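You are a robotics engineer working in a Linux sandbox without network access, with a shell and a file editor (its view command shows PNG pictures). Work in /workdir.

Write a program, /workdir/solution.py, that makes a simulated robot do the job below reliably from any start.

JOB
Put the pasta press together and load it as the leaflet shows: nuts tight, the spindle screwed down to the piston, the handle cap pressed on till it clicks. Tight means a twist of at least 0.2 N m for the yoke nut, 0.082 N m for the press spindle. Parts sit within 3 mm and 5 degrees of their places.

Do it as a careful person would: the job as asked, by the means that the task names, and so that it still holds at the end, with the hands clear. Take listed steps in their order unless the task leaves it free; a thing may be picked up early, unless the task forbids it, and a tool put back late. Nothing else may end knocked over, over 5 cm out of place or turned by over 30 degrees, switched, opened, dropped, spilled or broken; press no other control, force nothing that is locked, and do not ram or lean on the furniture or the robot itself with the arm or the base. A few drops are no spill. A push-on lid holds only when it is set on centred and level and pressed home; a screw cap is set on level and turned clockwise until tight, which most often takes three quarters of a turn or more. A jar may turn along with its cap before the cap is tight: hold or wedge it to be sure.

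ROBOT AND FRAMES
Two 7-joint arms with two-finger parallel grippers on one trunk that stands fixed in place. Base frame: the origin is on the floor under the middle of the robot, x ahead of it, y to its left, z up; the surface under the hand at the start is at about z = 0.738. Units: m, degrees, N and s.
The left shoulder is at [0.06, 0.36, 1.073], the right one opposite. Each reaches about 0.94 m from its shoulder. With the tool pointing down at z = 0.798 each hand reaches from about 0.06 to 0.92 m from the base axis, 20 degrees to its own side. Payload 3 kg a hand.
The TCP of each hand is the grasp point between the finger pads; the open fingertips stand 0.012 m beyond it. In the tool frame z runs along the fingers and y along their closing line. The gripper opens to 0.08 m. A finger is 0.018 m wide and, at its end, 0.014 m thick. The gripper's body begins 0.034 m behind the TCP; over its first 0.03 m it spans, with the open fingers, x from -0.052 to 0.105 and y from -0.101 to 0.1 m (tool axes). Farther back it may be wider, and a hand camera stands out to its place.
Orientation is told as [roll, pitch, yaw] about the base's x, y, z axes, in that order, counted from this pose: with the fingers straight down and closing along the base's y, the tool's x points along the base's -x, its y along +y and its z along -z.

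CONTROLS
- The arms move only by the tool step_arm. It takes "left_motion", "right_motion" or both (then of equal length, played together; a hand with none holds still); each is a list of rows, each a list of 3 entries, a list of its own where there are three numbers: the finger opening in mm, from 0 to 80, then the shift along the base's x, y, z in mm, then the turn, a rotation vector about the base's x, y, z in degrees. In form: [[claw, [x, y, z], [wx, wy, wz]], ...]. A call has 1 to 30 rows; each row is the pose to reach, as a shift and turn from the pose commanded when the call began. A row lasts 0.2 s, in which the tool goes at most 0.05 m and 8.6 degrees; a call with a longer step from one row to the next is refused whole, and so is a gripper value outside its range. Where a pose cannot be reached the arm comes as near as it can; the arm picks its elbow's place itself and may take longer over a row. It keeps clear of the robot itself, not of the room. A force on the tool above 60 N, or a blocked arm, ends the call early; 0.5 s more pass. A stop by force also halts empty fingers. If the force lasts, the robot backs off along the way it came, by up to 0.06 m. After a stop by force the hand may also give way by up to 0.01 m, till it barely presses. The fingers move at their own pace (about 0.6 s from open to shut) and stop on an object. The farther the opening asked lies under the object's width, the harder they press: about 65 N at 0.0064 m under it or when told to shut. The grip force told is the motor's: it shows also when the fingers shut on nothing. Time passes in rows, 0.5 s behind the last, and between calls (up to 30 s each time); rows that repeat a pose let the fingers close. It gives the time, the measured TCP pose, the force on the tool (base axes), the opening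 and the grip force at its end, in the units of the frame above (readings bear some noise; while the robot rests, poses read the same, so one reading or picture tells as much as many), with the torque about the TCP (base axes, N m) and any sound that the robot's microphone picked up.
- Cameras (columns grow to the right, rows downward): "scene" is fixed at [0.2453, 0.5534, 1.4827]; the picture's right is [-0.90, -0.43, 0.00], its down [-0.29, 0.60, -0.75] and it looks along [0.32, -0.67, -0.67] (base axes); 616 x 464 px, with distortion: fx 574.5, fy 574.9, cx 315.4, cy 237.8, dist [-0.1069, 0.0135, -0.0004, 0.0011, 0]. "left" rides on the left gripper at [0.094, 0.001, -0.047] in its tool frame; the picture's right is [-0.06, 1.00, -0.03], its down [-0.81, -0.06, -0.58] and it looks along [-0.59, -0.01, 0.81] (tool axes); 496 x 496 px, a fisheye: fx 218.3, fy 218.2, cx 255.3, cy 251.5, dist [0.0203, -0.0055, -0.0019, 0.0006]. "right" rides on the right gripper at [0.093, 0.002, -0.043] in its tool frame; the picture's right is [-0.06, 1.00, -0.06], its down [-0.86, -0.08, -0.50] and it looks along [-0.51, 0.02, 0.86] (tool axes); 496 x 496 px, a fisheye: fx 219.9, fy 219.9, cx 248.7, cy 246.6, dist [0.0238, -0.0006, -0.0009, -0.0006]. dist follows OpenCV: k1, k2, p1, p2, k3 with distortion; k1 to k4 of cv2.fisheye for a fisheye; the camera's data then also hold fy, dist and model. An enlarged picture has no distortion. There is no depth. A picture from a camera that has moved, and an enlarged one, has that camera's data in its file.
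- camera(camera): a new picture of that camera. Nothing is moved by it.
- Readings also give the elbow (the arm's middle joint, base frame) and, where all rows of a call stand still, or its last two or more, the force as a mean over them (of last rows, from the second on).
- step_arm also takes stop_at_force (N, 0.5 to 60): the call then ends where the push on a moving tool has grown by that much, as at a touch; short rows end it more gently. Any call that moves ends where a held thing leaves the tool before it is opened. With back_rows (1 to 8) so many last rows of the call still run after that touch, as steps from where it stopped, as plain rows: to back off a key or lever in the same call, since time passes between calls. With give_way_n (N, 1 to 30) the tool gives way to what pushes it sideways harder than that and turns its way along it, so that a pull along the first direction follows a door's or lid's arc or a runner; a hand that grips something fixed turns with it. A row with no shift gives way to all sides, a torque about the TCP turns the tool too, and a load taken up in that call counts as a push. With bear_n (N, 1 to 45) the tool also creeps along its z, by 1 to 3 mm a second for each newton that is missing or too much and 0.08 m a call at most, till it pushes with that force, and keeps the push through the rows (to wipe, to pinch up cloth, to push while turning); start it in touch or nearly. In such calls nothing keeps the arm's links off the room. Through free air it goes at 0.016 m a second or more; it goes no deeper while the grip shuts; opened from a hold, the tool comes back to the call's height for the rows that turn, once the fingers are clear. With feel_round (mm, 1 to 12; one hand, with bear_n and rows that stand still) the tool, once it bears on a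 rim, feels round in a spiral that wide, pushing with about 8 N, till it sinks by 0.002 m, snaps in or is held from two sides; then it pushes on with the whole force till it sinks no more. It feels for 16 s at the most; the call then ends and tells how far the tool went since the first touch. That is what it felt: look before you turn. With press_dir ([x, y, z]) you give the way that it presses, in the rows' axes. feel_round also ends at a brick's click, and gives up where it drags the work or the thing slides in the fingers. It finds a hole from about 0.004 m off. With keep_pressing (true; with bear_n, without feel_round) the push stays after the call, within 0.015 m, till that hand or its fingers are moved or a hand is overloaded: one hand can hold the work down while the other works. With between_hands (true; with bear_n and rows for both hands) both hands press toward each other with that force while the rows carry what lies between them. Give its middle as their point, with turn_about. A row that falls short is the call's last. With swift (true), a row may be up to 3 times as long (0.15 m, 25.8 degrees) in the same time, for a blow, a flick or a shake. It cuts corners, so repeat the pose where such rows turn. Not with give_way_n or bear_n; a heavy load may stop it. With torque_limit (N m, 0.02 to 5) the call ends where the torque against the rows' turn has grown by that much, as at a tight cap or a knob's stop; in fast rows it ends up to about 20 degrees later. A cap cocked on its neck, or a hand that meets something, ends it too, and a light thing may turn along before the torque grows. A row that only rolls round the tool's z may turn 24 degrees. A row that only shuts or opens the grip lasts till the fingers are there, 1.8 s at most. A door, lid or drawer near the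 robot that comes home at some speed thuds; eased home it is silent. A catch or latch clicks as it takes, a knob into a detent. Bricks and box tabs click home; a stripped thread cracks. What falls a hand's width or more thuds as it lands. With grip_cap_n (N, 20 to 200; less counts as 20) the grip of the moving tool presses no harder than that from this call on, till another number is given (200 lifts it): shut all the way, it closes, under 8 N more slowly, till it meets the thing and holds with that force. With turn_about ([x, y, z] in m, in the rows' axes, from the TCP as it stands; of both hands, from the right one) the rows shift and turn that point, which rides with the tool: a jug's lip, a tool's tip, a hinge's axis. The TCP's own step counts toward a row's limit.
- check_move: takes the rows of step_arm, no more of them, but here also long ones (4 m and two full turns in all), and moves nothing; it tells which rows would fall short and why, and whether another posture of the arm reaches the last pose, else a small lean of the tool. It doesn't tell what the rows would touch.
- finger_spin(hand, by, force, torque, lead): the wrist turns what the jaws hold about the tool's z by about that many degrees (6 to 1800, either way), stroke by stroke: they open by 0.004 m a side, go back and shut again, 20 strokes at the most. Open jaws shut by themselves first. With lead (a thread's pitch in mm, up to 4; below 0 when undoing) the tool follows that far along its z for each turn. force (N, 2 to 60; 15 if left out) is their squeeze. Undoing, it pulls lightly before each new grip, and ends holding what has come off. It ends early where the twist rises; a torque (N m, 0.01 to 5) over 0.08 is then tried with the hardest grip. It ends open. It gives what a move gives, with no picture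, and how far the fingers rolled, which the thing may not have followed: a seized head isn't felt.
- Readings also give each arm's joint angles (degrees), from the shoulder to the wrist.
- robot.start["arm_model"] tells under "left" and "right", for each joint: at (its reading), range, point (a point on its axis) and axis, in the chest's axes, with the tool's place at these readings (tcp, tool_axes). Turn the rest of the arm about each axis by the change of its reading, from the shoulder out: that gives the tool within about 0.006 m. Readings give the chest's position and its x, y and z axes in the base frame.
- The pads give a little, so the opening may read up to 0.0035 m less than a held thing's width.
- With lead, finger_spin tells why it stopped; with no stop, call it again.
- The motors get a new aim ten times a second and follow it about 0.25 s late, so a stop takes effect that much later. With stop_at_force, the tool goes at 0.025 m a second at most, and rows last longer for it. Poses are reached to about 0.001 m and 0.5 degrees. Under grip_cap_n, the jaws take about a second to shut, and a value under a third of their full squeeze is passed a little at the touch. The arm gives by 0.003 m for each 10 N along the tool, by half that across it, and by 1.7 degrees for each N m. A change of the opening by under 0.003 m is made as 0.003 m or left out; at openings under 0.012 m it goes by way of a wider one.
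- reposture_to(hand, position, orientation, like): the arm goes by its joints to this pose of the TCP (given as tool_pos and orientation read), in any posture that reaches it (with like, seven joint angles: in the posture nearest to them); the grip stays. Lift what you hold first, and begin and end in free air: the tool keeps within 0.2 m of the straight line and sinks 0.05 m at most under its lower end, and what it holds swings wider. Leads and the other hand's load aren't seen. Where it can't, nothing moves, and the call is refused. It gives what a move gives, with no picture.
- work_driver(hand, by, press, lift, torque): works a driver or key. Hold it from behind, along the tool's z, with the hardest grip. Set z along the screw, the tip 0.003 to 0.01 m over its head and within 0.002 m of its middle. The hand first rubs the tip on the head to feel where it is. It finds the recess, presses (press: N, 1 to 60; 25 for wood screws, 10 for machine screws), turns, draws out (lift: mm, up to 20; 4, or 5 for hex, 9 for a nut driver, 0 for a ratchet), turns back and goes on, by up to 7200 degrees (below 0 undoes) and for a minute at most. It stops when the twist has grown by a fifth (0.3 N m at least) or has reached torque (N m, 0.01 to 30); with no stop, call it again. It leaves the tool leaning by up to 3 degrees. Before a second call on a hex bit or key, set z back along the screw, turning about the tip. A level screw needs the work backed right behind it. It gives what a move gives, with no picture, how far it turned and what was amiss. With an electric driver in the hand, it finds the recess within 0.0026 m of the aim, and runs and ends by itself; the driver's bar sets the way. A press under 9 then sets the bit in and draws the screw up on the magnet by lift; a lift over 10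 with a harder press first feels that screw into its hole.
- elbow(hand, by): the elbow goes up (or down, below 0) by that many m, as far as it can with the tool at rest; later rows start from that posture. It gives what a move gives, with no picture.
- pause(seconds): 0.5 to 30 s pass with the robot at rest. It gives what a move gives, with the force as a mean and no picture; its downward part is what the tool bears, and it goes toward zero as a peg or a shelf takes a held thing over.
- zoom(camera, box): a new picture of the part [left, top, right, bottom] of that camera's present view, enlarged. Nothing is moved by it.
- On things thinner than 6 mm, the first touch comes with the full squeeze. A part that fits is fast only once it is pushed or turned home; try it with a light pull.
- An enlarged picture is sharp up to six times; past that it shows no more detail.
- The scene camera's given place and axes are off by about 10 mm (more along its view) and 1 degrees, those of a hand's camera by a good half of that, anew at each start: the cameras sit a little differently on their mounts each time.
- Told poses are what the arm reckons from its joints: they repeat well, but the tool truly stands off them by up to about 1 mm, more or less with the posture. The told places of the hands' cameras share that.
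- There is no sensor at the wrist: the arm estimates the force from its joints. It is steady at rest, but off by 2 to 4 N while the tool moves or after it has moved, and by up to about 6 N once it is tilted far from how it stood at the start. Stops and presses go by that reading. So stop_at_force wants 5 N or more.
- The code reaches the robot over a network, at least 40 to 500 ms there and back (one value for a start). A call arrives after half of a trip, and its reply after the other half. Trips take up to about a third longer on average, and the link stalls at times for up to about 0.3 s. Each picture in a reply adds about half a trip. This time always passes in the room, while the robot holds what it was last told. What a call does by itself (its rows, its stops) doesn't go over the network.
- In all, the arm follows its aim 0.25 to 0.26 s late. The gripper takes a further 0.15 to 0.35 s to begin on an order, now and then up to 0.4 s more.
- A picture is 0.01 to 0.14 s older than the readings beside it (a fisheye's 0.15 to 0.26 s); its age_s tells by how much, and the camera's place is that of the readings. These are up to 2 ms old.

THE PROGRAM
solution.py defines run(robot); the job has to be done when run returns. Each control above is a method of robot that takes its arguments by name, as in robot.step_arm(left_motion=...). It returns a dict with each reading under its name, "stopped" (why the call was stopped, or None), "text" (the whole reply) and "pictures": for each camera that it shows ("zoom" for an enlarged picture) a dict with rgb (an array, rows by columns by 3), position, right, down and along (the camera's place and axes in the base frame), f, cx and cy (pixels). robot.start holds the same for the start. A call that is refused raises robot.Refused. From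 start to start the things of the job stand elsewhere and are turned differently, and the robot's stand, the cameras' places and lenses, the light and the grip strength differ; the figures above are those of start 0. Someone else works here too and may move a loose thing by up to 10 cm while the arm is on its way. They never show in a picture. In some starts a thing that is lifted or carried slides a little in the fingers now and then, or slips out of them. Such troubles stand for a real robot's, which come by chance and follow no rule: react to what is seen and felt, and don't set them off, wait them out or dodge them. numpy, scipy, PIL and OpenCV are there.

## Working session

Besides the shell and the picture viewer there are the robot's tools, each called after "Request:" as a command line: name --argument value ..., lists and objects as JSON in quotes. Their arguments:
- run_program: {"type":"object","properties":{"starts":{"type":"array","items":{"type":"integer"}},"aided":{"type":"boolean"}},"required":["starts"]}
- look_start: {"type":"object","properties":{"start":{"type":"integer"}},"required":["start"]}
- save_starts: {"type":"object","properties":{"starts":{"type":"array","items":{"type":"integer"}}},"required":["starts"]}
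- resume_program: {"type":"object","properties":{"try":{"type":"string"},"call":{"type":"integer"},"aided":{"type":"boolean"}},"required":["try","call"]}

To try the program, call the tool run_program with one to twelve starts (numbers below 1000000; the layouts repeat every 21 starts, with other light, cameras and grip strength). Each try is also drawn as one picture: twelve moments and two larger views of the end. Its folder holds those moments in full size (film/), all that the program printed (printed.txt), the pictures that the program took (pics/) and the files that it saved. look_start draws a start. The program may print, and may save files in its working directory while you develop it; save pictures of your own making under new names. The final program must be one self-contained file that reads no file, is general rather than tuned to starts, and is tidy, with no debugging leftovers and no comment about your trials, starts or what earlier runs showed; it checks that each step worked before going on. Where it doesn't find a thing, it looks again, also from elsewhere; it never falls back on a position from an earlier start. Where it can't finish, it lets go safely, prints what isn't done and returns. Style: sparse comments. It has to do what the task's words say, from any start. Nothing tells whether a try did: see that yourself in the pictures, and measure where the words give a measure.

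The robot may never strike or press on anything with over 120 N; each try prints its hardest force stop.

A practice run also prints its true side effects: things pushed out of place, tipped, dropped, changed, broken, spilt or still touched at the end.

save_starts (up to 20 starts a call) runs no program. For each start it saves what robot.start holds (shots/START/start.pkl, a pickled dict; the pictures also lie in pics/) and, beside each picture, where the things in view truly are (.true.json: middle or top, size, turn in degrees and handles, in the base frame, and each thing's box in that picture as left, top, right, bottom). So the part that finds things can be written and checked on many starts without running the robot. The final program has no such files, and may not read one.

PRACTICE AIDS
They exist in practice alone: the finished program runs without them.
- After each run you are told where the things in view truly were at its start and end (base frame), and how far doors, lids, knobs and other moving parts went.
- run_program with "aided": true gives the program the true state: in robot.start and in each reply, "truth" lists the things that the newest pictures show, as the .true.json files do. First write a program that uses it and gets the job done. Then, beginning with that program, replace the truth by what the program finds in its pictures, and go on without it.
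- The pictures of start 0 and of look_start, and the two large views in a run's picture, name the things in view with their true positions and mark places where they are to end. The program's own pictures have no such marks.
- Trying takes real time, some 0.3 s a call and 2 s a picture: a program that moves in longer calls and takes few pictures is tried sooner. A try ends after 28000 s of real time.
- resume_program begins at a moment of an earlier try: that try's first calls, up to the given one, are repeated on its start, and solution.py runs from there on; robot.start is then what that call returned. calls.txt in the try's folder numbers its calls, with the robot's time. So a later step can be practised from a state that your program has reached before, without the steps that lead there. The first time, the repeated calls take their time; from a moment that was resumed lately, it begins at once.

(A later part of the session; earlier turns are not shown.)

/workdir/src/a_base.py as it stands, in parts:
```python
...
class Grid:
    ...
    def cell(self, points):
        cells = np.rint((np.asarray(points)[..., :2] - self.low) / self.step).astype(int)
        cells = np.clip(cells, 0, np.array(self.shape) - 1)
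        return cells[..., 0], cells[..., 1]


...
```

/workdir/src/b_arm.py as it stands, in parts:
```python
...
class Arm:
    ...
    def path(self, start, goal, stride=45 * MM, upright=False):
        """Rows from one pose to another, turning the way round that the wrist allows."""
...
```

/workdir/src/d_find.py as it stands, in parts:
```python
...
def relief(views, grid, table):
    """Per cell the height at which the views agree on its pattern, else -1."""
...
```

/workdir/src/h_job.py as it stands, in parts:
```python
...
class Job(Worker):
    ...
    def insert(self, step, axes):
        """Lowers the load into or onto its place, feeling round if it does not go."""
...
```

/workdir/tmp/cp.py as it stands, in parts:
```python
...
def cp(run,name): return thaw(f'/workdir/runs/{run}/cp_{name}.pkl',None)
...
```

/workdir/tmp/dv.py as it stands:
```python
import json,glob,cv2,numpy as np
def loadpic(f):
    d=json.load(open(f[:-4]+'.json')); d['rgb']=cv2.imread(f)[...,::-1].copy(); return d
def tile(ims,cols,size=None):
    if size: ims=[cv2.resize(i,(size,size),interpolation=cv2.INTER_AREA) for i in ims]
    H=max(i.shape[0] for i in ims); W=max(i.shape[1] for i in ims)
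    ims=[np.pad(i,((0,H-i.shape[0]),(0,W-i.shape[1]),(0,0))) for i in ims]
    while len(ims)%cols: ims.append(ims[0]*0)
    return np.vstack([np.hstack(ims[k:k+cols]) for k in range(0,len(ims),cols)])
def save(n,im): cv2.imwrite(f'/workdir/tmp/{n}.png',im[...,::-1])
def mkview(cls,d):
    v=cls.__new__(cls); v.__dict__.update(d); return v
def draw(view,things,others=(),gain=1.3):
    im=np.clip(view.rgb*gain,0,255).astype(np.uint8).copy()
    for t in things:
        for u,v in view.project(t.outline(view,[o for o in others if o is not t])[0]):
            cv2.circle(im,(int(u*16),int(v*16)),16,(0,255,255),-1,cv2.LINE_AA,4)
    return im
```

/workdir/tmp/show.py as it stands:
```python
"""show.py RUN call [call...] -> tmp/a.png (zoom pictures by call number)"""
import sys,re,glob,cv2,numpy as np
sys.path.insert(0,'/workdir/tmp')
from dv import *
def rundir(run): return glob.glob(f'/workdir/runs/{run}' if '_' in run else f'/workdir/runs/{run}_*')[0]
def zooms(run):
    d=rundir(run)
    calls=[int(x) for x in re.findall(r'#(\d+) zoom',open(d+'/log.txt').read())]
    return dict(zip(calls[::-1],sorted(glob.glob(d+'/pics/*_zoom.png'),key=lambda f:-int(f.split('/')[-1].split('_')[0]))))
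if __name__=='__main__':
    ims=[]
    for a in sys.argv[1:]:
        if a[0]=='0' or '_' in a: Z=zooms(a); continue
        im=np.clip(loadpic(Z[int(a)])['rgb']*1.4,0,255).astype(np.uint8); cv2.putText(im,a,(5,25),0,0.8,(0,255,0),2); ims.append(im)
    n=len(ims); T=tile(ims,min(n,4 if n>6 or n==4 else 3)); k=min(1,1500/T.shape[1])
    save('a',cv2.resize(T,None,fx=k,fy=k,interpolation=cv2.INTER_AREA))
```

View /workdir/runs/047_start50/film.png

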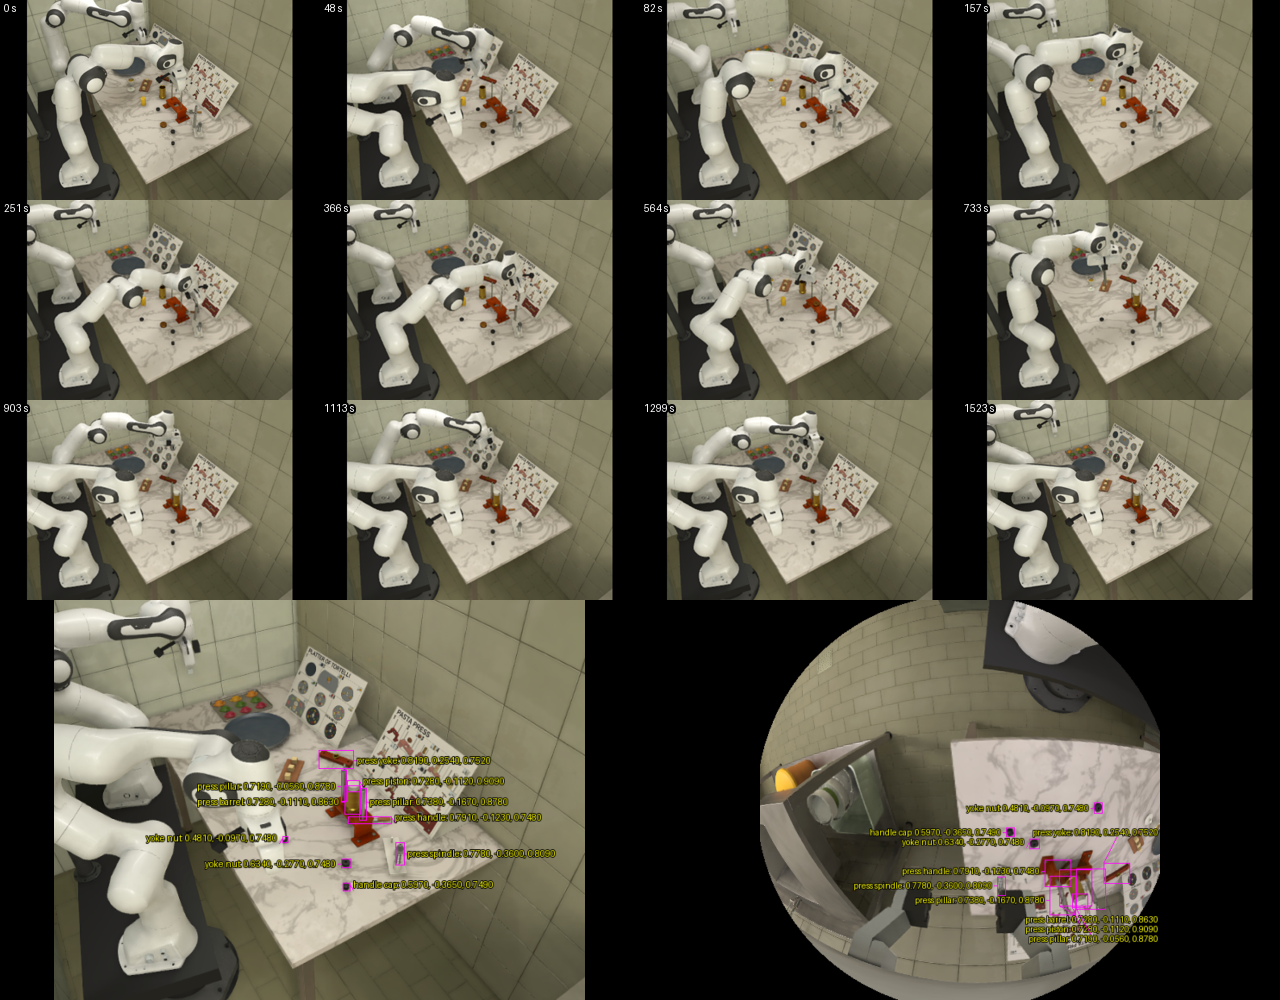

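```bash
cd /workdir && cat tmp/cp.py; sed -n 190,400p src/f_plan.py; grep -E "^(STUCK|RAKE|PUSH|REPLAN|PICK|SET DOWN)" runs/047_start50/log.txt | cut -c1-250 | head -40; ls runs/047_start50/film
```

```text
"""load a checkpoint offline: from cp import *; j=cp('025_start9','trouble66')"""
import os,sys,glob
os.environ['OMP_NUM_THREADS']=os.environ['OPENBLAS_NUM_THREADS']='1'
sys.path.insert(0,'/workdir/tmp')
from dv import *
os.chdir('/workdir/tmp')
_src=''.join(open(f).read() for f in sorted(glob.glob('/workdir/src/*.py')))+open('/workdir/tmp/dev.py').read()
G={'__name__':'sol'}; exec(compile(_src,'/workdir/solution.py','exec'),G); globals().update({k:v for k,v in G.items() if not k.startswith('__')})
G['log']=lambda *a:print(*[round(float(x), 2) if isinstance(x, (float, np.floating)) else x for x in a])
def cp(run,name): return thaw(f'/workdir/runs/{run}/cp_{name}.pkl',None)
from show import zooms
def pic(run,call,arm): return View(loadpic(zooms(run)[call]),arm.mount)

def picks_of(bench, ways, part):
    return sorted((way for hold in ways if (way := route(bench, [hold], part)).cost < np.inf), key=first)


def relay(bench, picks, spots, onward):
    """The cheapest route to one of the spots, with what it costs to go on from there, and that spot."""
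    best = (np.inf, NO_ROUTE, None)
    for rank, there in enumerate(itertools.islice(spots, 40) if picks else ()):
        if picks[0].cost + rank / 2 + 8 >= best[0]:
            break
        more = onward(there) + rank / 2
        for pick in picks:
            if pick.cost + more < best[0]:
                cost, put = pick.hold.easiest(bench, there)
                best = min(best, (pick.cost + cost + more, pick._replace(cost=pick.cost + cost + more, put=put), there), key=first)
    return best[1:]


def plan_righting(bench, arms, part, picks):
    """A route that stands a lying part up on a free spot, or first lays it down the right way round for that."""
    spots = [part.tipped(spot.pos, 0, SIDE_GRIPS[part.kind][1])
             for spot in itertools.islice(free_spots(bench, part.moved(part.pos, np.eye(3))), 12)]
    plan = relay(bench, picks, spots, lambda there: 0)
    if plan[0].cost < 45 or not spots:
        return plan
    stand_up = functools.cache(lambda hold: (min(hold.easiest(bench, spot, step=15)[0] for spot in spots), None))
    ways = [hold for hold in side_holds(arms, part.kind, part.scale) if hold.cost < 2 and hold.axes[2, 2] < 0]
    detour = relay(bench, picks, free_spots(bench, part), lambda there: 20 + route(bench, ways, there, stand_up).cost)
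    return min(plan, detour, key=lambda choice: choice[0].cost)


# A push on a part: at which site along it, in which direction against its axis, and how far.
Push = namedtuple('Push', 'site angle length')
Stroke = namedtuple('Stroke', 'cost start way axes')
LEANS = [np.zeros(3)] + [yawed(k) @ (angle, 0, 0) for angle in (4, 9, 16, 25) for k in range(0, 360, 45)]


def pushes_on(part):
    if not (part.shape.long or part.lying):
        return [Push(0, angle, length * MM) for length in (34, 14) for angle in range(0, 360, 20)]
    end = round(0.4 * part.shape.height) if part.lying else 62
    return ([Push(0, angle, length * MM) for length in (34, 14) for angle in range(0, 360, 90)]
            + [Push(site, angle, 0.36 * end * MM) for site in (end, -end) for angle in (90, 270)])


def site_on(part, site):
    return part.middle + yawed(part.yaw)[:, 0] * site * part.scale


def pushed(part, push, share=1.0):
    """Where a push leaves the part; pushed off its middle, it swings about its other end."""
    way = yawed(part.yaw + push.angle) @ (push.length * share, 0, 0)
    if not push.site:
        return part.moved(part.pos + way)
    pivot = site_on(part, -push.site)
    spin = yawed(heading(part.middle + way / 2 - pivot) - heading(part.middle - pivot))
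    return part.moved(pivot + spin @ (part.pos - pivot), spin @ part.axes)


def first_touch(part, push, shaft, table):
    """Where the foot of a pillar with this axis is when it meets the part."""
    ahead, radius = yawed(part.yaw + push.angle)[:, 0], 9 * part.scale
    if part.lying:
        extent, height = part.shape.radius if push.angle % 180 else part.shape.height / 2, part.shape.radius
    else:
        across = part.shape.long and push.angle % 180
        extent = (8 if part.kind == 'handle' and push.site else GRIPS[part.kind][0] / 2) if across else part.shape.radius
        height = 2 * part.shape.solids[0].half[2]
    extent += max(0.0, shaft @ ahead / shaft[2]) * height
    foot = site_on(part, push.site) - ahead * (extent * part.scale + radius)
    return at_height(foot, table + 3.5 * MM + radius * np.hypot(*shaft[:2]))


def room_for(bench, part, push):
    """How much room a part has after a push; none if it meets something on the way."""
    room = bench.room(np.array([pushed(part, push, share).rim for share in (0, 0.3, 0.6, 0.9, 1.1)]), beneath=False).min(axis=1)
    clear = room[1:].min() >= min(5 * MM, room[0] - 0.2 * MM) and bench.bare[bench.grid.cell(pushed(part, push).middle)]
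    return max(room[-1], 5 * MM) * clear


def plan_stroke(bench, hold, part, push):
    """How a held pillar can make a push."""
    ahead = yawed(part.yaw + push.angle)[:, 0]
    way = ahead * push.length
    best = Stroke(30, None, way, None)
    room = room_for(bench, part, push)
    for lean in LEANS if room else ():
        lean = yawed(heading(ahead)) @ lean
        shaft = turn(lean) @ UP
        overhang = max(0.0, shaft @ ahead) * (1 if part.lying else part.shape.height / part.shape.radius)
        cost = np.linalg.norm(lean) / 3 + 20 * overhang + 0.02 / room
        if cost + 3 >= best.cost or (overhang > 0.1 and part.shape.height > 30 and not part.lying):
            continue
        start = first_touch(part, push, shaft, bench.table)
        feet = np.array([start - 5 * MM * ahead, start + way, start + way / 2])
        tight = bench.room(feet[:, None] + np.arange(0, 0.2, 0.008)[:, None] * shaft, 9 * part.scale, beneath=False).min() / MM
        choices = turn(lean) @ all_yaws(15)
        costs = np.full(len(choices), cost + 10 / tight if tight > 2 else np.inf)
        for foot in (feet[0], feet[1], feet[0] + 0.09 * shaft):
            left = costs < best.cost
            if left.any():
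                costs[left] += hold.costs(bench, foot, choices[left], 0) / 3
        for k in np.flatnonzero(costs < best.cost):
            pos, axes = hold.pose(start, choices[k])
            costs[k] += 6 * bench.stand.hides(pos + axes @ hold.arm.bracket[0], part.rim).mean()
        best = min(best, Stroke(costs.min(), start, way, choices[costs.argmin()]), key=first)
    return best if best.start is not None else best._replace(cost=np.inf)


def can_grip(bench, arms, part):
    choices = symmetric_axes(part, 15)
    for arm in arms:
        ways = [hold for hold in ways_to_hold(arms, part) if hold.arm is arm and hold.tilt % 10 == 0]
        pos, axes = (np.concatenate(stack) for stack in zip(*(hold.pose(part.pos, choices) for hold in ways)))
        costs = pose_costs(bench, arm, pos, axes, ways[0].opening, 40 * MM) + np.repeat([h.cost for h in ways], len(choices))
        if costs.min() < AWKWARD - 3:
            return way_out(bench, part) is not None
    return False


def hidden_by(stand, part):
    """How far (mm) a part has to go to come out beside the stand or from under it."""
    aside, ahead, _ = stand.local(part.middle)
    return max(0, min(160 - abs(aside), 50 - ahead if part.reach > 60 * MM else 160))


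def plan_raking(bench, arms, part, rakes, budget):
    """Holds of a pillar and pushes that bring a part to where it can be gripped; rakes tells what each hold costs."""
    order = itertools.count()
    queues, reached, tried = defaultdict(list), set(), Counter()

    def cell(thing, size):
        return *np.rint((thing.middle - part.middle)[:2] / (size * MM)), round(thing.yaw / (0.7 * size))

    def note(plans, here):
        for push in pushes_on(here):
            there = pushed(here, push)
            guess = min(plans.values(), key=first)[0] + 0.7 * hidden_by(bench.stand, there)
            if cell(there, 13) not in reached and room_for(bench, here, push):
                heapq.heappush(queues[cell(there, 40)], (guess, next(order), plans, here, push))

    note({hold: (cost, []) for hold, cost in rakes.items()}, part)
    while budget and any(queues.values()):
        region = min((r for r in queues if queues[r]), key=lambda r: queues[r][0][0] + 6 * tried[r])
        plans, here, push = heapq.heappop(queues[region])[2:]
        there = pushed(here, push)
        if cell(there, 13) in reached:
            continue
        budget -= 1
        tried[region] += 1
        least, cheapest = min(plans.values(), key=first)
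        onward = {}
        for hold, plan in plans.items():
            cost, strokes = min(plan, (least + REGRIP, cheapest), key=first)
            onward[hold] = (cost + 8 + plan_stroke(bench, hold, here, push).cost, strokes + [(hold, push)])
        least, cheapest = min(onward.values(), key=first)
        if least < np.inf:
            if can_grip(bench, arms, there):
                log('raking budget left', budget, least)  # dev
                return cheapest
            reached.add(cell(there, 13))
            note(onward, there)
    return None


def raking_works(bench, arms, part, plan):
    for hold, push in plan:
        if plan_stroke(bench, hold, part, push).cost == np.inf:
            return False
        part = pushed(part, push)
    return can_grip(bench, arms, part)


def hindrances(bench, arms, part, plan, movable):
    """Those of the movable parts that have to go before a part can be raked out and gripped."""
    gone = list(movable)
    for other in sorted(movable, key=lambda o: -apart(o.pos, part.pos)):
        rest = [o for o in gone if o is not other]
        if raking_works(bench.without(*rest), arms, part, plan):
            gone = rest
    return gone
STUCK ['handle']
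RAKE handle [('r', 0, 0, 0), ('r', 0, 0, 0), ('r', 0, -62, 270), ('r', 0, 0, 0), ('r', 0, 0, 0), ('r', 0, 0, 0)]
PICK nut 16.33 left -10 0 [618.19 -45.61 740.66]
SET DOWN nut [480.   -95.74 740.66]
PICK pillar 2.28 right 0 0 [ 777.47 -294.75  751.5 ]
PUSH handle Push(site=0, angle=0, length=0.034) 13.9 150.52 16.0
REPLAN [('r', 18, -62, 270), ('r', 18, 0, 0), ('r', 18, 0, 0), ('r', 18, 0, 0), ('r', 18, 0, 0)]
SET DOWN pillar [580.   -55.74 740.66]
PICK pillar 8.87 right 18 0 [579.27 -55.77 740.66]
PUSH handle Push(site=-62, angle=270, length=0.02232) 5.96 57.57 0.0
PUSH handle Push(site=0, angle=0, length=0.014) 7.9 159.54 0.0
REPLAN [('r', 18, 0, 0), ('r', 18, 0, 90), ('r', 18, 0, 0), ('r', 18, 0, 0), ('r', 18, 62, 90)]
PUSH handle Push(site=0, angle=0, length=0.034) 7.56 156.24 0.0
REPLAN [('r', 18, 0, 0), ('r', 18, 0, 0), ('r', 18, 62, 90), ('r', 18, 0, 0)]
PUSH handle Push(site=0, angle=0, length=0.034) 8.2 156.66 4.0
PUSH handle Push(site=0, angle=0, length=0.034) 12.88 161.04 9.0
SET DOWN pillar [420.     4.26 740.66]
STUCK []
PICK die 30.2 left 40 0 [ 598.76 -197.49  740.66]
PICK barrel 10.8 right 0 0 [700.81  76.54 740.66]
PICK dough 8.47 right 0 0 [540.94  48.69 740.66]
PICK piston 22.22 left -15 0 [792.29   6.44 740.66]
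PICK pillar 11.66 right 0 0 [419.56   4.19 740.66]
PICK pillar 12.87 right 0 0 [ 813.93 -235.35  751.5 ]
PICK yoke 20.07 left -20 0 [817.96 254.05 740.66]
PICK yoke 28.07 left -20 0 [818.34 253.53 740.66]
PICK yoke 23.44 left 10 -45 [818.37 253.69 740.66]
PICK yoke 36.07 left -20 0 [818.45 253.44 740.66]
PICK yoke 31.44 left 10 -45 [818.26 253.52 740.66]
PICK yoke 44.07 left -20 0 [818.39 253.55 740.66]
PICK yoke 39.43 left 10 -45 [818.11 253.63 740.66]
PICK yoke 52.07 left -20 0 [818.48 253.61 740.66]
00_0s.png
01_48s.png
02_82s.png
03_157s.png
04_251s.png
05_366s.png
06_564s.png
07_733s.png
08_903s.png
09_1113s.png
10_1299s.png
11_1523s.png
```

```bash
cd /workdir && awk '/^RAKE handle/,/^STUCK \[\]/' runs/047_start50/log.txt | grep -E "^(sight|PUSH|in hand|SET|PICK)|TOUCH|stop_at_force': 7" | cut -c1-200; cat > /tmp/q1.py <<'E'
import sys; sys.path.insert(0,'/workdir/tmp')
from cp import *
j=cp('047_start50','trouble498')
for p in j.bench.parts: print(p.kind,p.pos*1e3,round(p.yaw))
print(j.bench.stand.pos, j.bench.stand.yaw)
b=j.bench
h=relief(j.surveyed,b.grid,b.table)
top=((b.clutter<=0.0005).sum(axis=2)*6).astype(float)
def im(h): 
    i=cv2.applyColorMap(np.clip(h,0,255).astype(np.uint8),cv2.COLORMAP_JET); i[h<=0]=(60,60,60); i[h<0]=0
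    for p in b.things:
        c=b.grid.cell(p.rim); i[c]=255
    return cv2.resize(i[::-1,::-1],None,fx=2.5,fy=2.5,interpolation=cv2.INTER_NEAREST)
cv2.imwrite('/workdir/tmp/a.png',np.vstack([im(h*1e3),im(top)]))
E
python /tmp/q1.py
```

```text
PICK nut 16.33 left -10 0 [618.19 -45.61 740.66]
sight nut [-0.5  -0.05] 0.0 0.59 1.01
SET DOWN nut [480.   -95.74 740.66]
in hand nut [ 0.1  -0.29  0.14] -0.01 0.61 0
  #122 t194 l 22r c0 [  0.2   0.  -51.2] {'stop_at_force': 7} -> [479.7 -94.8 757.5] F [-0.2  0.8 -0.6] Mz -0.01 o 27.0 g 46.7 sw -3/11/-33 {'stopped': 'TOUCH'}
sight nut [-0.08 -0.09] 0.0 0.66 1.25
PICK pillar 2.28 right 0 0 [ 777.47 -294.75  751.5 ]
sight pillar [0.51 0.13] 0.0 0.47 1.35
PUSH handle Push(site=0, angle=0, length=0.034) 13.9 150.52 16.0
in hand pillar [-0.01 -0.31 -0.44] 0.12 0.65 0
sight handle [0.49 0.38] 0.06 0.54 1.19
  #151 t246 r 21r c0 [ 22.4 -12.1 -86.7] {'stop_at_force': 7} -> [ 877.5 -182.   859.2] F [-0.2 -0.4 -0.2] Mz 0.21 o 17.0 g 47.3 sw -5/-14/-159 
sight handle [0.42 0.06] -0.12 0.41 0.95
  #154 t251 r 17r c0 [-33.6  19.1   0. ] {'stop_at_force': 7} -> [ 844.2 -163.2  859.3] F [-1.   0.5 -0.5] Mz 0.18 o 17.0 g 46.6 sw -5/-15/-155 
sight handle [ 0.95 -2.59] -2.88 0.44 0.72
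SET DOWN pillar [580.   -55.74 740.66]
in hand pillar [ 0.52 -0.09  0.16] 0.03 0.64 0
  #167 t284 r 22r c0 [  0.1   0.5 -51. ] {'stop_at_force': 7} -> [579.8 -55.3 857.6] F [-0.7  0.  -0.4] Mz 0.12 o 17.0 g 47.0 sw -1/-0/-24 {'stopped': 'TOUCH'}
sight pillar [-0.48 -0.06] 0.0 0.6 1.71
PICK pillar 8.87 right 18 0 [579.27 -55.77 740.66]
sight pillar [-0.01  0.7 ] 0.0 0.58 1.56
PUSH handle Push(site=-62, angle=270, length=0.02232) 5.96 57.57 0.0
in hand pillar [-0.22 -0.33 -0.03] 0.05 0.67 0
sight handle [ 0.21 -0.27] 0.18 0.63 1.37
  #189 t320 r 20r c0 [  0.4  -0.6 -89.9] {'stop_at_force': 7} -> [ 835.8 -186.9  863.9] F [-0.7  0.4 -1.6] Mz 0.26 o 16.3 g 46.9 sw -12/-20/-122 
sight handle [0.01 0.2 ] -0.12 0.43 0.67
  #192 t324 r 13r c0 [14.6 23.2  0. ] {'stop_at_force': 7} -> [ 849.9 -164.1  863.9] F [-1.5  1.2 -0.7] Mz 0.21 o 16.3 g 47.3 sw -12/-20/-122 
sight handle [-0.28 -0.74] 1.1 0.44 1.07
PUSH handle Push(site=0, angle=0, length=0.014) 7.9 159.54 0.0
in hand pillar [-0.19 -0.19 -0.07] 0.04 0.62 0
sight handle [-0.15  0.1 ] 0.11 0.52 0.44
  #206 t343 r 21r c0 [  0.1  -0.  -90.1] {'stop_at_force': 7} -> [ 884.3 -160.1  863.5] F [-0.7 -0.1 -0.8] Mz 0.13 o 16.3 g 46.8 sw -13/-20/-141 
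sight handle [ 1.82 -3.19] 2.27 0.28 0.52
  #209 t347 r 11r c0 [-14.9   6.6   0. ] {'stop_at_force': 7} -> [ 870.1 -153.5  864.1] F [-0.9  0.1 -1.5] Mz 0.01 o 16.3 g 46.9 sw -17/-20/-139 
sight handle [11.47 -9.22] -5.69 0.24 0.25
PUSH handle Push(site=0, angle=0, length=0.034) 7.56 156.24 0.0
in hand pillar [ 0.57  0.04 -0.01] 0.22 0.65 0
sight handle [-2.55 -4.83] 2.71 0.17 0.14
  #223 t375 r 21r c0 [ -0.1   0.1 -90.1] {'stop_at_force': 7} -> [ 882.9 -173.   863.8] F [-1.1 -0.1 -1.1] Mz 0.12 o 16.3 g 47.2 sw -6/-12/-144 
sight handle [-1.35 -2.21] 1.73 0.12 0.05
  #226 t380 r 16r c0 [-35.7  15.7   0. ] {'stop_at_force': 7} -> [ 847.1 -157.1  863.9] F [-1.6  0.4 -1.5] Mz -0.13 o 16.3 g 46.8 sw -7/-14/-140 
sight handle [  8.32 -17.63] 0.43 0.23 0.23
PUSH handle Push(site=0, angle=0, length=0.034) 8.2 156.66 4.0
in hand pillar [0.15 0.02 0.08] 0.06 0.66 0
sight handle [ 0.38 -1.27] -5.32 0.15 0.17
  #240 t402 r 21r c0 [ -5.8  -2.3 -89.8] {'stop_at_force': 7} -> [ 868.2 -173.5  864.5] F [-2.4 -0.1 -1.1] Mz 0.17 o 16.3 g 46.5 sw -7/-14/-144 
sight handle [ 1.1  -2.94] -1.61 0.07 0.03
  #243 t407 r 16r c0 [-35.8  15.4   0. ] {'stop_at_force': 7} -> [ 832.1 -157.8  864.5] F [-0.3  0.8 -1.1] Mz 0.03 o 16.3 g 47.2 sw -10/-16/-140 
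sight handle [-13.36  -2.32] 4.38 0.22 0.19
PUSH handle Push(site=0, angle=0, length=0.034) 12.88 161.04 9.0
in hand pillar [-0.08  0.25  0.12] -0.0 0.66 0
sight handle [2.48 0.85] -1.5 0.1 0.13
  #257 t423 r 20r c0 [-12.7  -6.  -88.7] {'stop_at_force': 7} -> [ 835.2 -150.4  863.9] F [-1.1  1.1 -1. ] Mz -0.07 o 16.3 g 47.5 sw -3/-9/-159 
sight handle [0.02 0.35] 1.7 0.11 0.15
  #260 t428 r 16r c0 [-36.9  12.7   0. ] {'stop_at_force': 7} -> [ 798.8 -137.9  863.4] F [ 0.   0.8 -1.9] Mz 0.06 o 16.3 g 47.0 sw -4/-10/-156 
sight handle [-13.1   12.72] 1.24 0.3 0.24
SET DOWN pillar [420.     4.26 740.66]
in hand pillar [ 0.36 -0.51  0.28] 0.11 0.65 0
  #273 t451 r 22r c0 [ -0.6  -0.  -51. ] {'stop_at_force': 7} -> [419.5   4.6 860. ] F [-0.4 -0.2  0.7] Mz -0.05 o 16.3 g 46.9 sw -8/-22/-44 {'stopped': 'TOUCH'}
sight pillar [-0.35 -0.23] 0.0 0.58 1.55
pillar [ 737.26 -167.28  816.07] 59
nut [ 633.24 -276.78  740.66] 0
nut [479.81 -96.29 740.66] -70
spindle [ 777.79 -360.1   751.5 ] 0
pillar [718.79 -55.68 816.07] 69
piston [ 728.02 -111.48  891.48] -81
cap [ 596.45 -364.95  740.66] 0
barrel [ 728.02 -111.48  816.07] 59
handle [ 690.55 -106.5   740.66] 162
dough [ 728.02 -111.48  825.49] 55
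die [ 728.02 -111.48  810.41] -171
yoke [818.31 253.58 740.66] -53
[ 0.73 -0.11  0.74] 99.39470250894595
```

View /workdir/tmp/a.png

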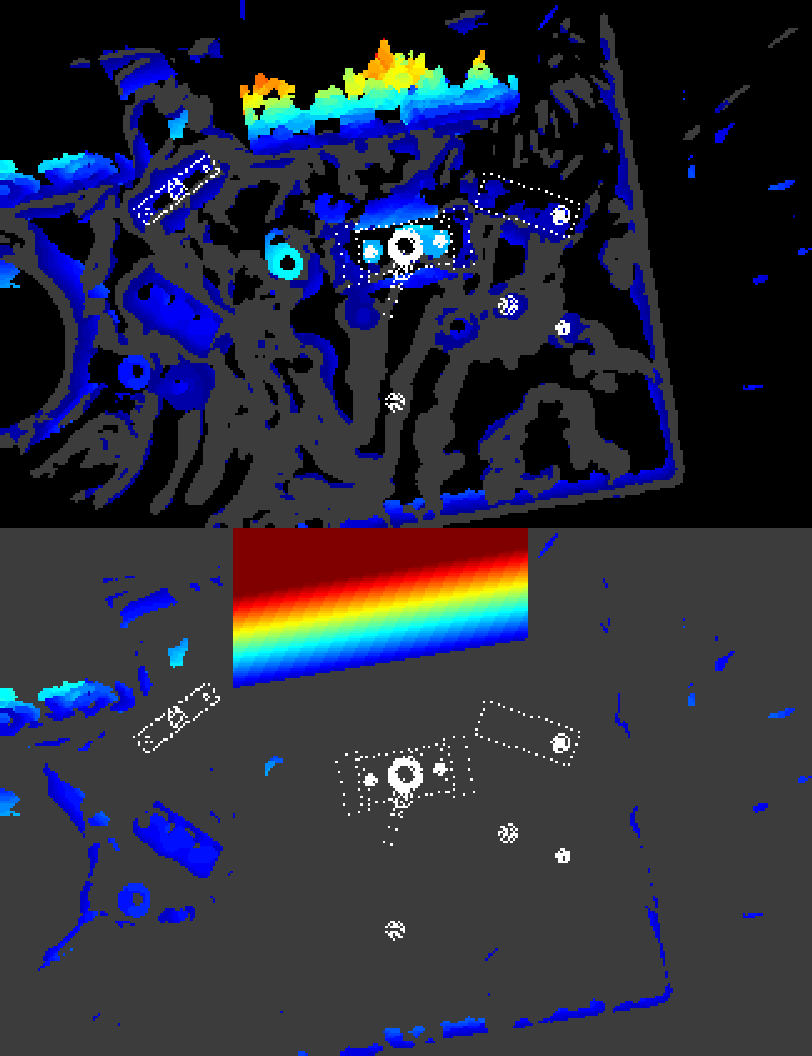

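View /workdir/runs/047_start50/film/11_1523s.png

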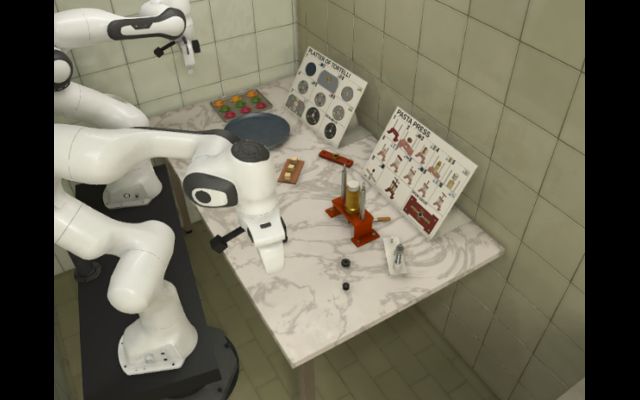

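```bash
cd /workdir && grep -n "zoom" runs/047_start50/log.txt | awk -F'#' '{print $2}' | awk '$1>200 && $1<232 {printf "%s ", $1}'; cat tmp/show.py; cat src/c_shapes.py | sed -n 95,293p
```

```text
203 204 205 208 213 220 221 222 225 230 """show.py RUN call [call...] -> tmp/a.png (zoom pictures by call number)"""
import sys,re,glob,cv2,numpy as np
sys.path.insert(0,'/workdir/tmp')
from dv import *
def rundir(run): return glob.glob(f'/workdir/runs/{run}' if '_' in run else f'/workdir/runs/{run}_*')[0]
def zooms(run):
    d=rundir(run)
    calls=[int(x) for x in re.findall(r'#(\d+) zoom',open(d+'/log.txt').read())]
    return dict(zip(calls[::-1],sorted(glob.glob(d+'/pics/*_zoom.png'),key=lambda f:-int(f.split('/')[-1].split('_')[0]))))
if __name__=='__main__':
    ims=[]
    for a in sys.argv[1:]:
        if a[0]=='0' or '_' in a: Z=zooms(a); continue
        im=np.clip(loadpic(Z[int(a)])['rgb']*1.4,0,255).astype(np.uint8); cv2.putText(im,a,(5,25),0,0.8,(0,255,0),2); ims.append(im)
    n=len(ims); T=tile(ims,min(n,4 if n>6 or n==4 else 3)); k=min(1,1500/T.shape[1])
    save('a',cv2.resize(T,None,fx=k,fy=k,interpolation=cv2.INTER_AREA))
        self.rim = np.vstack([self.edges[::3, :3], *flanks, *belts])


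ROD_X, DECK, ROD_TOP, BOARD = 60, 80, 244, 11.5
SHAPES = {
    'stand': Shape([block(159, 79, 68, DECK - 0.4), block(12, 64, 8, 68, -72), block(12, 64, 8, 68, 72),
                    block(43, 99, 0, 7.6, -88), block(43, 99, 0, 7.6, 88),
                    drum(4, DECK, ROD_TOP - 2, -ROD_X), drum(4, DECK, ROD_TOP - 2, ROD_X)],
                   [frame(159, 79, DECK - 0.4), ring(25.2, DECK), frame(43, 99, 7.6, -88, 6), frame(43, 99, 7.6, 88, 6),
                    ring(3, ROD_TOP, -ROD_X), ring(3, ROD_TOP, ROD_X)]),
    'rods': Shape([drum(3.9, 200, ROD_TOP - 3, x) for x in (-ROD_X, ROD_X)],
                  [ring(2.9, ROD_TOP + 0.4, x, 24) for x in (-ROD_X, ROD_X)]),
    'board': Shape([block(170, 60, 0, BOARD), drum(4, BOARD, 41, -60), drum(4, BOARD, 41), drum(12, BOARD, 41, 60)], [frame(170, 60, BOARD)]),
    'die': Shape([drum(24, 0, 15), drum(23, 15, 16)], [ring(23, 16), ring(24, 15), ring(24, 0.5)]),
    'barrel': Shape([drum(29, 0, 16), drum(25, 20, 100)], [ring(25, 100), ring(21, 99), ring(29, 16), ring(29, 0)]),
    'dough': Shape([drum(19, 3, 67), drum(16, 67, 70)], [ring(19, 67), ring(16, 70), ring(19, 3)]),
    'piston': Shape([drum(20.5, 1.5, 36.5), drum(19, 36.5, 38)], [ring(20.5, 36.5), ring(20.5, 1.5)]),
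    'pillar': Shape([drum(9, 0, 132)], [ring(9, 132), ring(5.5, 132), ring(9, 0)]),
    'yoke': Shape([block(155.4, 35.4, 0, 15.8), drum(15, 16, 26)],
                  [frame(155.4, 35.4, 15.7), frame(155.4, 35.4, 0.3), ring(15, 26), ring(9.5, 26),
                   ring(4.5, 16, -ROD_X), ring(4.5, 16, ROD_X)]),
    'nut': Shape([drum(14.8, 5, 16), drum(9, 0, 5)], [ring(14.7, 16), ring(4.6, 16), ring(14.8, 5), ring(9, 0), ring(4.6, 0)]),
    'spindle': Shape([drum(6, 0, 16), drum(7.7, 16, 80), drum(13.8, 80, 98), block(12, 12, 98, 113), drum(3, 114, 123)],
                     [ring(13.8, 98), ring(13.8, 80), ring(6, 0.5), ring(2.2, 123),
                      frame(12, 12, 113, step=2), frame(12, 12, 98, step=2), uprights(12, 98, 113)]),
    'handle': Shape([drum(16, 0, 16), bar(5, -30, -16, 8), bar(5, 16, 30, 8), bar(8, -79, -31, 8), bar(8, 31, 79, 8)],
                    [ring(16, 16), ring(16, 0), frame(15, 15, 16, step=2)]),
    'cap': Shape([drum(11, 0, 15), drum(7, 19, 20)], [ring(10.8, 15), ring(10.8, 0), ring(7, 20), ring(4.3, 0), ring(3.2, 0.2)]),
}
SLANTS = {'spindle': 84.5, 'barrel': 92.7}


class Thing:
    """A shape somewhere in the room; pos is the middle of its foot."""

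    def __init__(self, kind, scale, pos, axes=None):
        self.kind, self.shape, self.scale = kind, SHAPES[kind], scale
        self.pos, self.axes = np.array(pos, float), np.eye(3) if axes is None else axes
        self.score = 0.0

    def moved(self, pos, axes=None):
        return Thing(self.kind, self.scale, pos, self.axes if axes is None else axes)

    def tipped(self, spot, yaw, angle):
        """The thing resting on a spot, tipped by an angle."""
        axes = yawed(yaw) @ turn([0, angle, 0])
        height = self.shape.height if angle == 180 else -axes[2, 0] * self.shape.solids[0].half[0]
        return self.moved(spot + at_height(-axes[:, 2] * self.shape.height / 2, height) * self.scale, axes)

    def propped(self, pitch, roll):
        """The thing with one end and one side raised by about so many mm."""
        level = yawed(self.yaw)
        length, breadth, _ = np.ptp(self.rim @ level, axis=0) / MM
        spin = level @ turn([0, heading([length, pitch]), 0]) @ turn([heading([breadth, roll]), 0, 0]) @ level.T
        thing = self.moved(self.middle + spin @ (self.pos - self.middle), spin @ self.axes)
        return thing.moved(thing.pos + UP * (self.rim[:, 2].min() - thing.rim[:, 2].min()))

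    def reverse(self):
        """Lets the other end count as the foot."""
        self.pos, self.axes = self.world([0, 0, self.shape.height]), self.axes * (1, -1, -1)

    def world(self, points):
        return self.pos + (np.asarray(points) * self.scale) @ self.axes.T

    def local(self, points):
        return (points - self.pos) @ self.axes / self.scale

    @property
    def yaw(self):
        return wrap(heading(self.axes[:, 1]) - 90)

    @property
    def upright(self):
        return self.axes[2, 2] > 0.9997

    @property
    def lying(self):
        return abs(self.axes[2, 2]) < 0.6

    @property
    def slant(self):
        """The angle from upright at which the thing rests."""
        return SLANTS.get(self.kind, 90) if self.lying else 0 if self.axes[2, 2] > 0 else 180

    @property
    def middle(self):
        return self.world([0, 0, self.shape.height / 2])

    @property
    def rim(self):
        """Points all round the thing."""
        return self.world(self.shape.rim)

    @property
    def reach(self):
        return np.hypot(self.shape.radius, self.shape.height / 2) * self.scale

    def distance(self, points, beneath=True):
        points = self.local(points)
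        return self.scale * np.min([s.distance(points, beneath and not self.slant) for s in self.shape.solids], axis=0)

    def hides(self, eye, points):
        eye, points = self.local(eye), self.local(points)
        return np.any([s.blocks(eye, points) for s in self.shape.solids], axis=0)

    def edges_from(self, eye):
        """Points and tangents of the edges that face an eye."""
        edges = np.vstack([self.shape.edges] + [f for s in self.shape.solids for f in s.flanks(self.local(eye))])
        edges = edges[~self.hides(eye, self.world(edges[:, :3]))]
        return self.world(edges[:, :3]), edges[:, 3:] @ self.axes.T

    def outline(self, view, others=()):
        points, tangents = self.edges_from(view.pos)
        shown = view.sees(points, past_fingers=False)
        for thing in others:
            shown &= ~thing.hides(view.pos, points)
        return points[shown], tangents[shown]


# ---------------------------------------------------------------- fitting shapes to edges

def shift(direction, spread=30.0):
    """A way in which a fit may move a thing: shift, turn and growth per mm, and the expected mm."""
    return np.r_[np.asarray(direction) * MM, 0, 0, 0, 0, spread]


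def swing(axis, lever, spread=30.0):
    return np.r_[0, 0, 0, np.asarray(axis) / lever, 0, spread]


SLIDE = [shift([1, 0, 0]), shift([0, 1, 0])]
GROW = np.r_[0, 0, 0, 0, 0, 0, 1 / 150, 30.0]


def edge_evidence(thing, view, ways, pivot, reach, others):
    """Per outline point: how each way moves it across its edge, and the edges found beside it (mm)."""
    points, tangents = thing.outline(view, others)
    if len(points) < 6:
        return None
    sight = unit(points - view.pos)
    across = np.cross(tangents, sight)
    weight, across = np.linalg.norm(across, axis=1), unit(across)
    px = view.project(points)
    per_mm = view.project(points + across * MM) - px
    along = unit(view.project(points + tangents * MM) - px)
    pixel = 1 / np.median(np.linalg.norm(per_mm, axis=1))
    offsets = np.linspace(-1, 1, 49) * (1.5 * reach + 2 * pixel)
    spacing = offsets[1] - offsets[0]
    sigma = round(2 * np.clip(max(0.2, spacing) / pixel, 0.9, 3)) / 2
    spots = px[:, None] + per_mm[:, None] * offsets[:, None]
    glint = 1 + 4 * round(1.2 / pixel) * bool(thing.lying and thing.kind == 'pillar')
    gx, gy = (view.sample(g, spots) for g in view.gradient(sigma, glint))
    ax, ay = along[:, 0, None, None], along[:, 1, None, None]
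    step, skew = (np.linalg.norm(g, axis=2) / np.sqrt(3) for g in (gx * ay - gy * ax, gx * ax + gy * ay))
    before, here, after = step[:, :-2], step[:, 1:-1], step[:, 2:]
    strength = np.maximum(here - skew[:, 1:-1] - 0.01, 0) / (here + 0.06) * ((here >= before) & (here > after))
    found = offsets[1:-1] + spacing * peak_offset(before, here, after)
    lever = points - pivot
    rates = across @ ways[:, :3].T + np.cross(lever, across) @ ways[:, 3:6].T + np.outer((lever * across).sum(axis=1), ways[:, 6])
    best = np.argsort(-strength, axis=1)[:, :5]
    return (rates / MM, np.take_along_axis(found, best, 1), np.take_along_axis(strength, best, 1),
            weight, np.full(len(points), max(0.25, 0.6 * pixel)))


def fit(thing, views, ways, reach, others=(), pivot=None):
    """The thing moved onto the edges within reach (mm) of it; its score is the share of outline found."""
    ways = np.array(ways)
    total = np.zeros(len(ways))
    stiffness = 4 / ways[:, 7] ** 2
    thing = thing.moved(thing.pos)
    for search, span in enumerate([r for r in (reach, reach / 3, reach / 9) if r > 1.2] + [1.0]):
        centre = pivot if pivot is not None else thing.middle if thing.lying else thing.pos
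        evidence = [e for v in views if (e := edge_evidence(thing, v, ways, centre, span, others))]
        if not evidence:
            return thing
        rates, found, strength, weight, sharpness = (np.concatenate(e) for e in zip(*evidence))

        def support(x, width):
            return strength * np.exp(-0.5 * ((found - (rates @ x)[:, None]) / np.maximum(width, sharpness)[:, None]) ** 2)

        x = np.zeros(len(ways))
        if search == 0:
            wide = ways[:, 7] > span / 3
            ticks = np.linspace(-span, span, (9, 9, 9, 7, 5, 3, 3)[wide.sum()])
            x = np.array(max(itertools.product(*(ticks if w else [0.0] for w in wide)),
                             key=lambda t: weight @ support(np.array(t), (ticks[1] - ticks[0]) / 2).max(axis=1)))
        for width in span * np.geomspace(0.3, 0.12, 8):
            pull = support(x, width)
            share = pull.sum(axis=1) + 1e-9
            trust = weight * share / (share + 0.1) * (0.25 / sharpness) ** 2
            x = np.linalg.solve((rates.T * trust) @ rates + np.diag(stiffness),
                                (rates.T * trust) @ ((pull * found).sum(axis=1) / share) - stiffness * total)
        total += x
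        change = x @ ways
        spin = turn(np.degrees(change[3:6]))
        thing = Thing(thing.kind, thing.scale * (1 + change[6]),
                      centre + change[:3] + spin @ (thing.pos - centre), spin @ thing.axes)
    thing.score = float(weight @ support(x, 0.4).max(axis=1) / (weight.sum() + 5))
    return thing
```

```bash
cd /workdir && python tmp/show.py 047_start50 205 208 213 222 047_start54 137 194 195 2>&1 | tail -3 || true; grep -B3 "^sight cap" runs/047_start54/log.txt | grep zoom | head -3
```

```text
    im=np.clip(loadpic(Z[int(a)])['rgb']*1.4,0,255).astype(np.uint8); cv2.putText(im,a,(5,25),0,0.8,(0,255,0),2); ims.append(im)
                       ~^^^^^^^^
KeyError: 194
  #137 zoom
  #195 zoom
  #252 zoom
```

```bash
cd /workdir && python tmp/show.py 047_start50 205 208 213 222 047_start54 137 195
```

```text
(no output)
```

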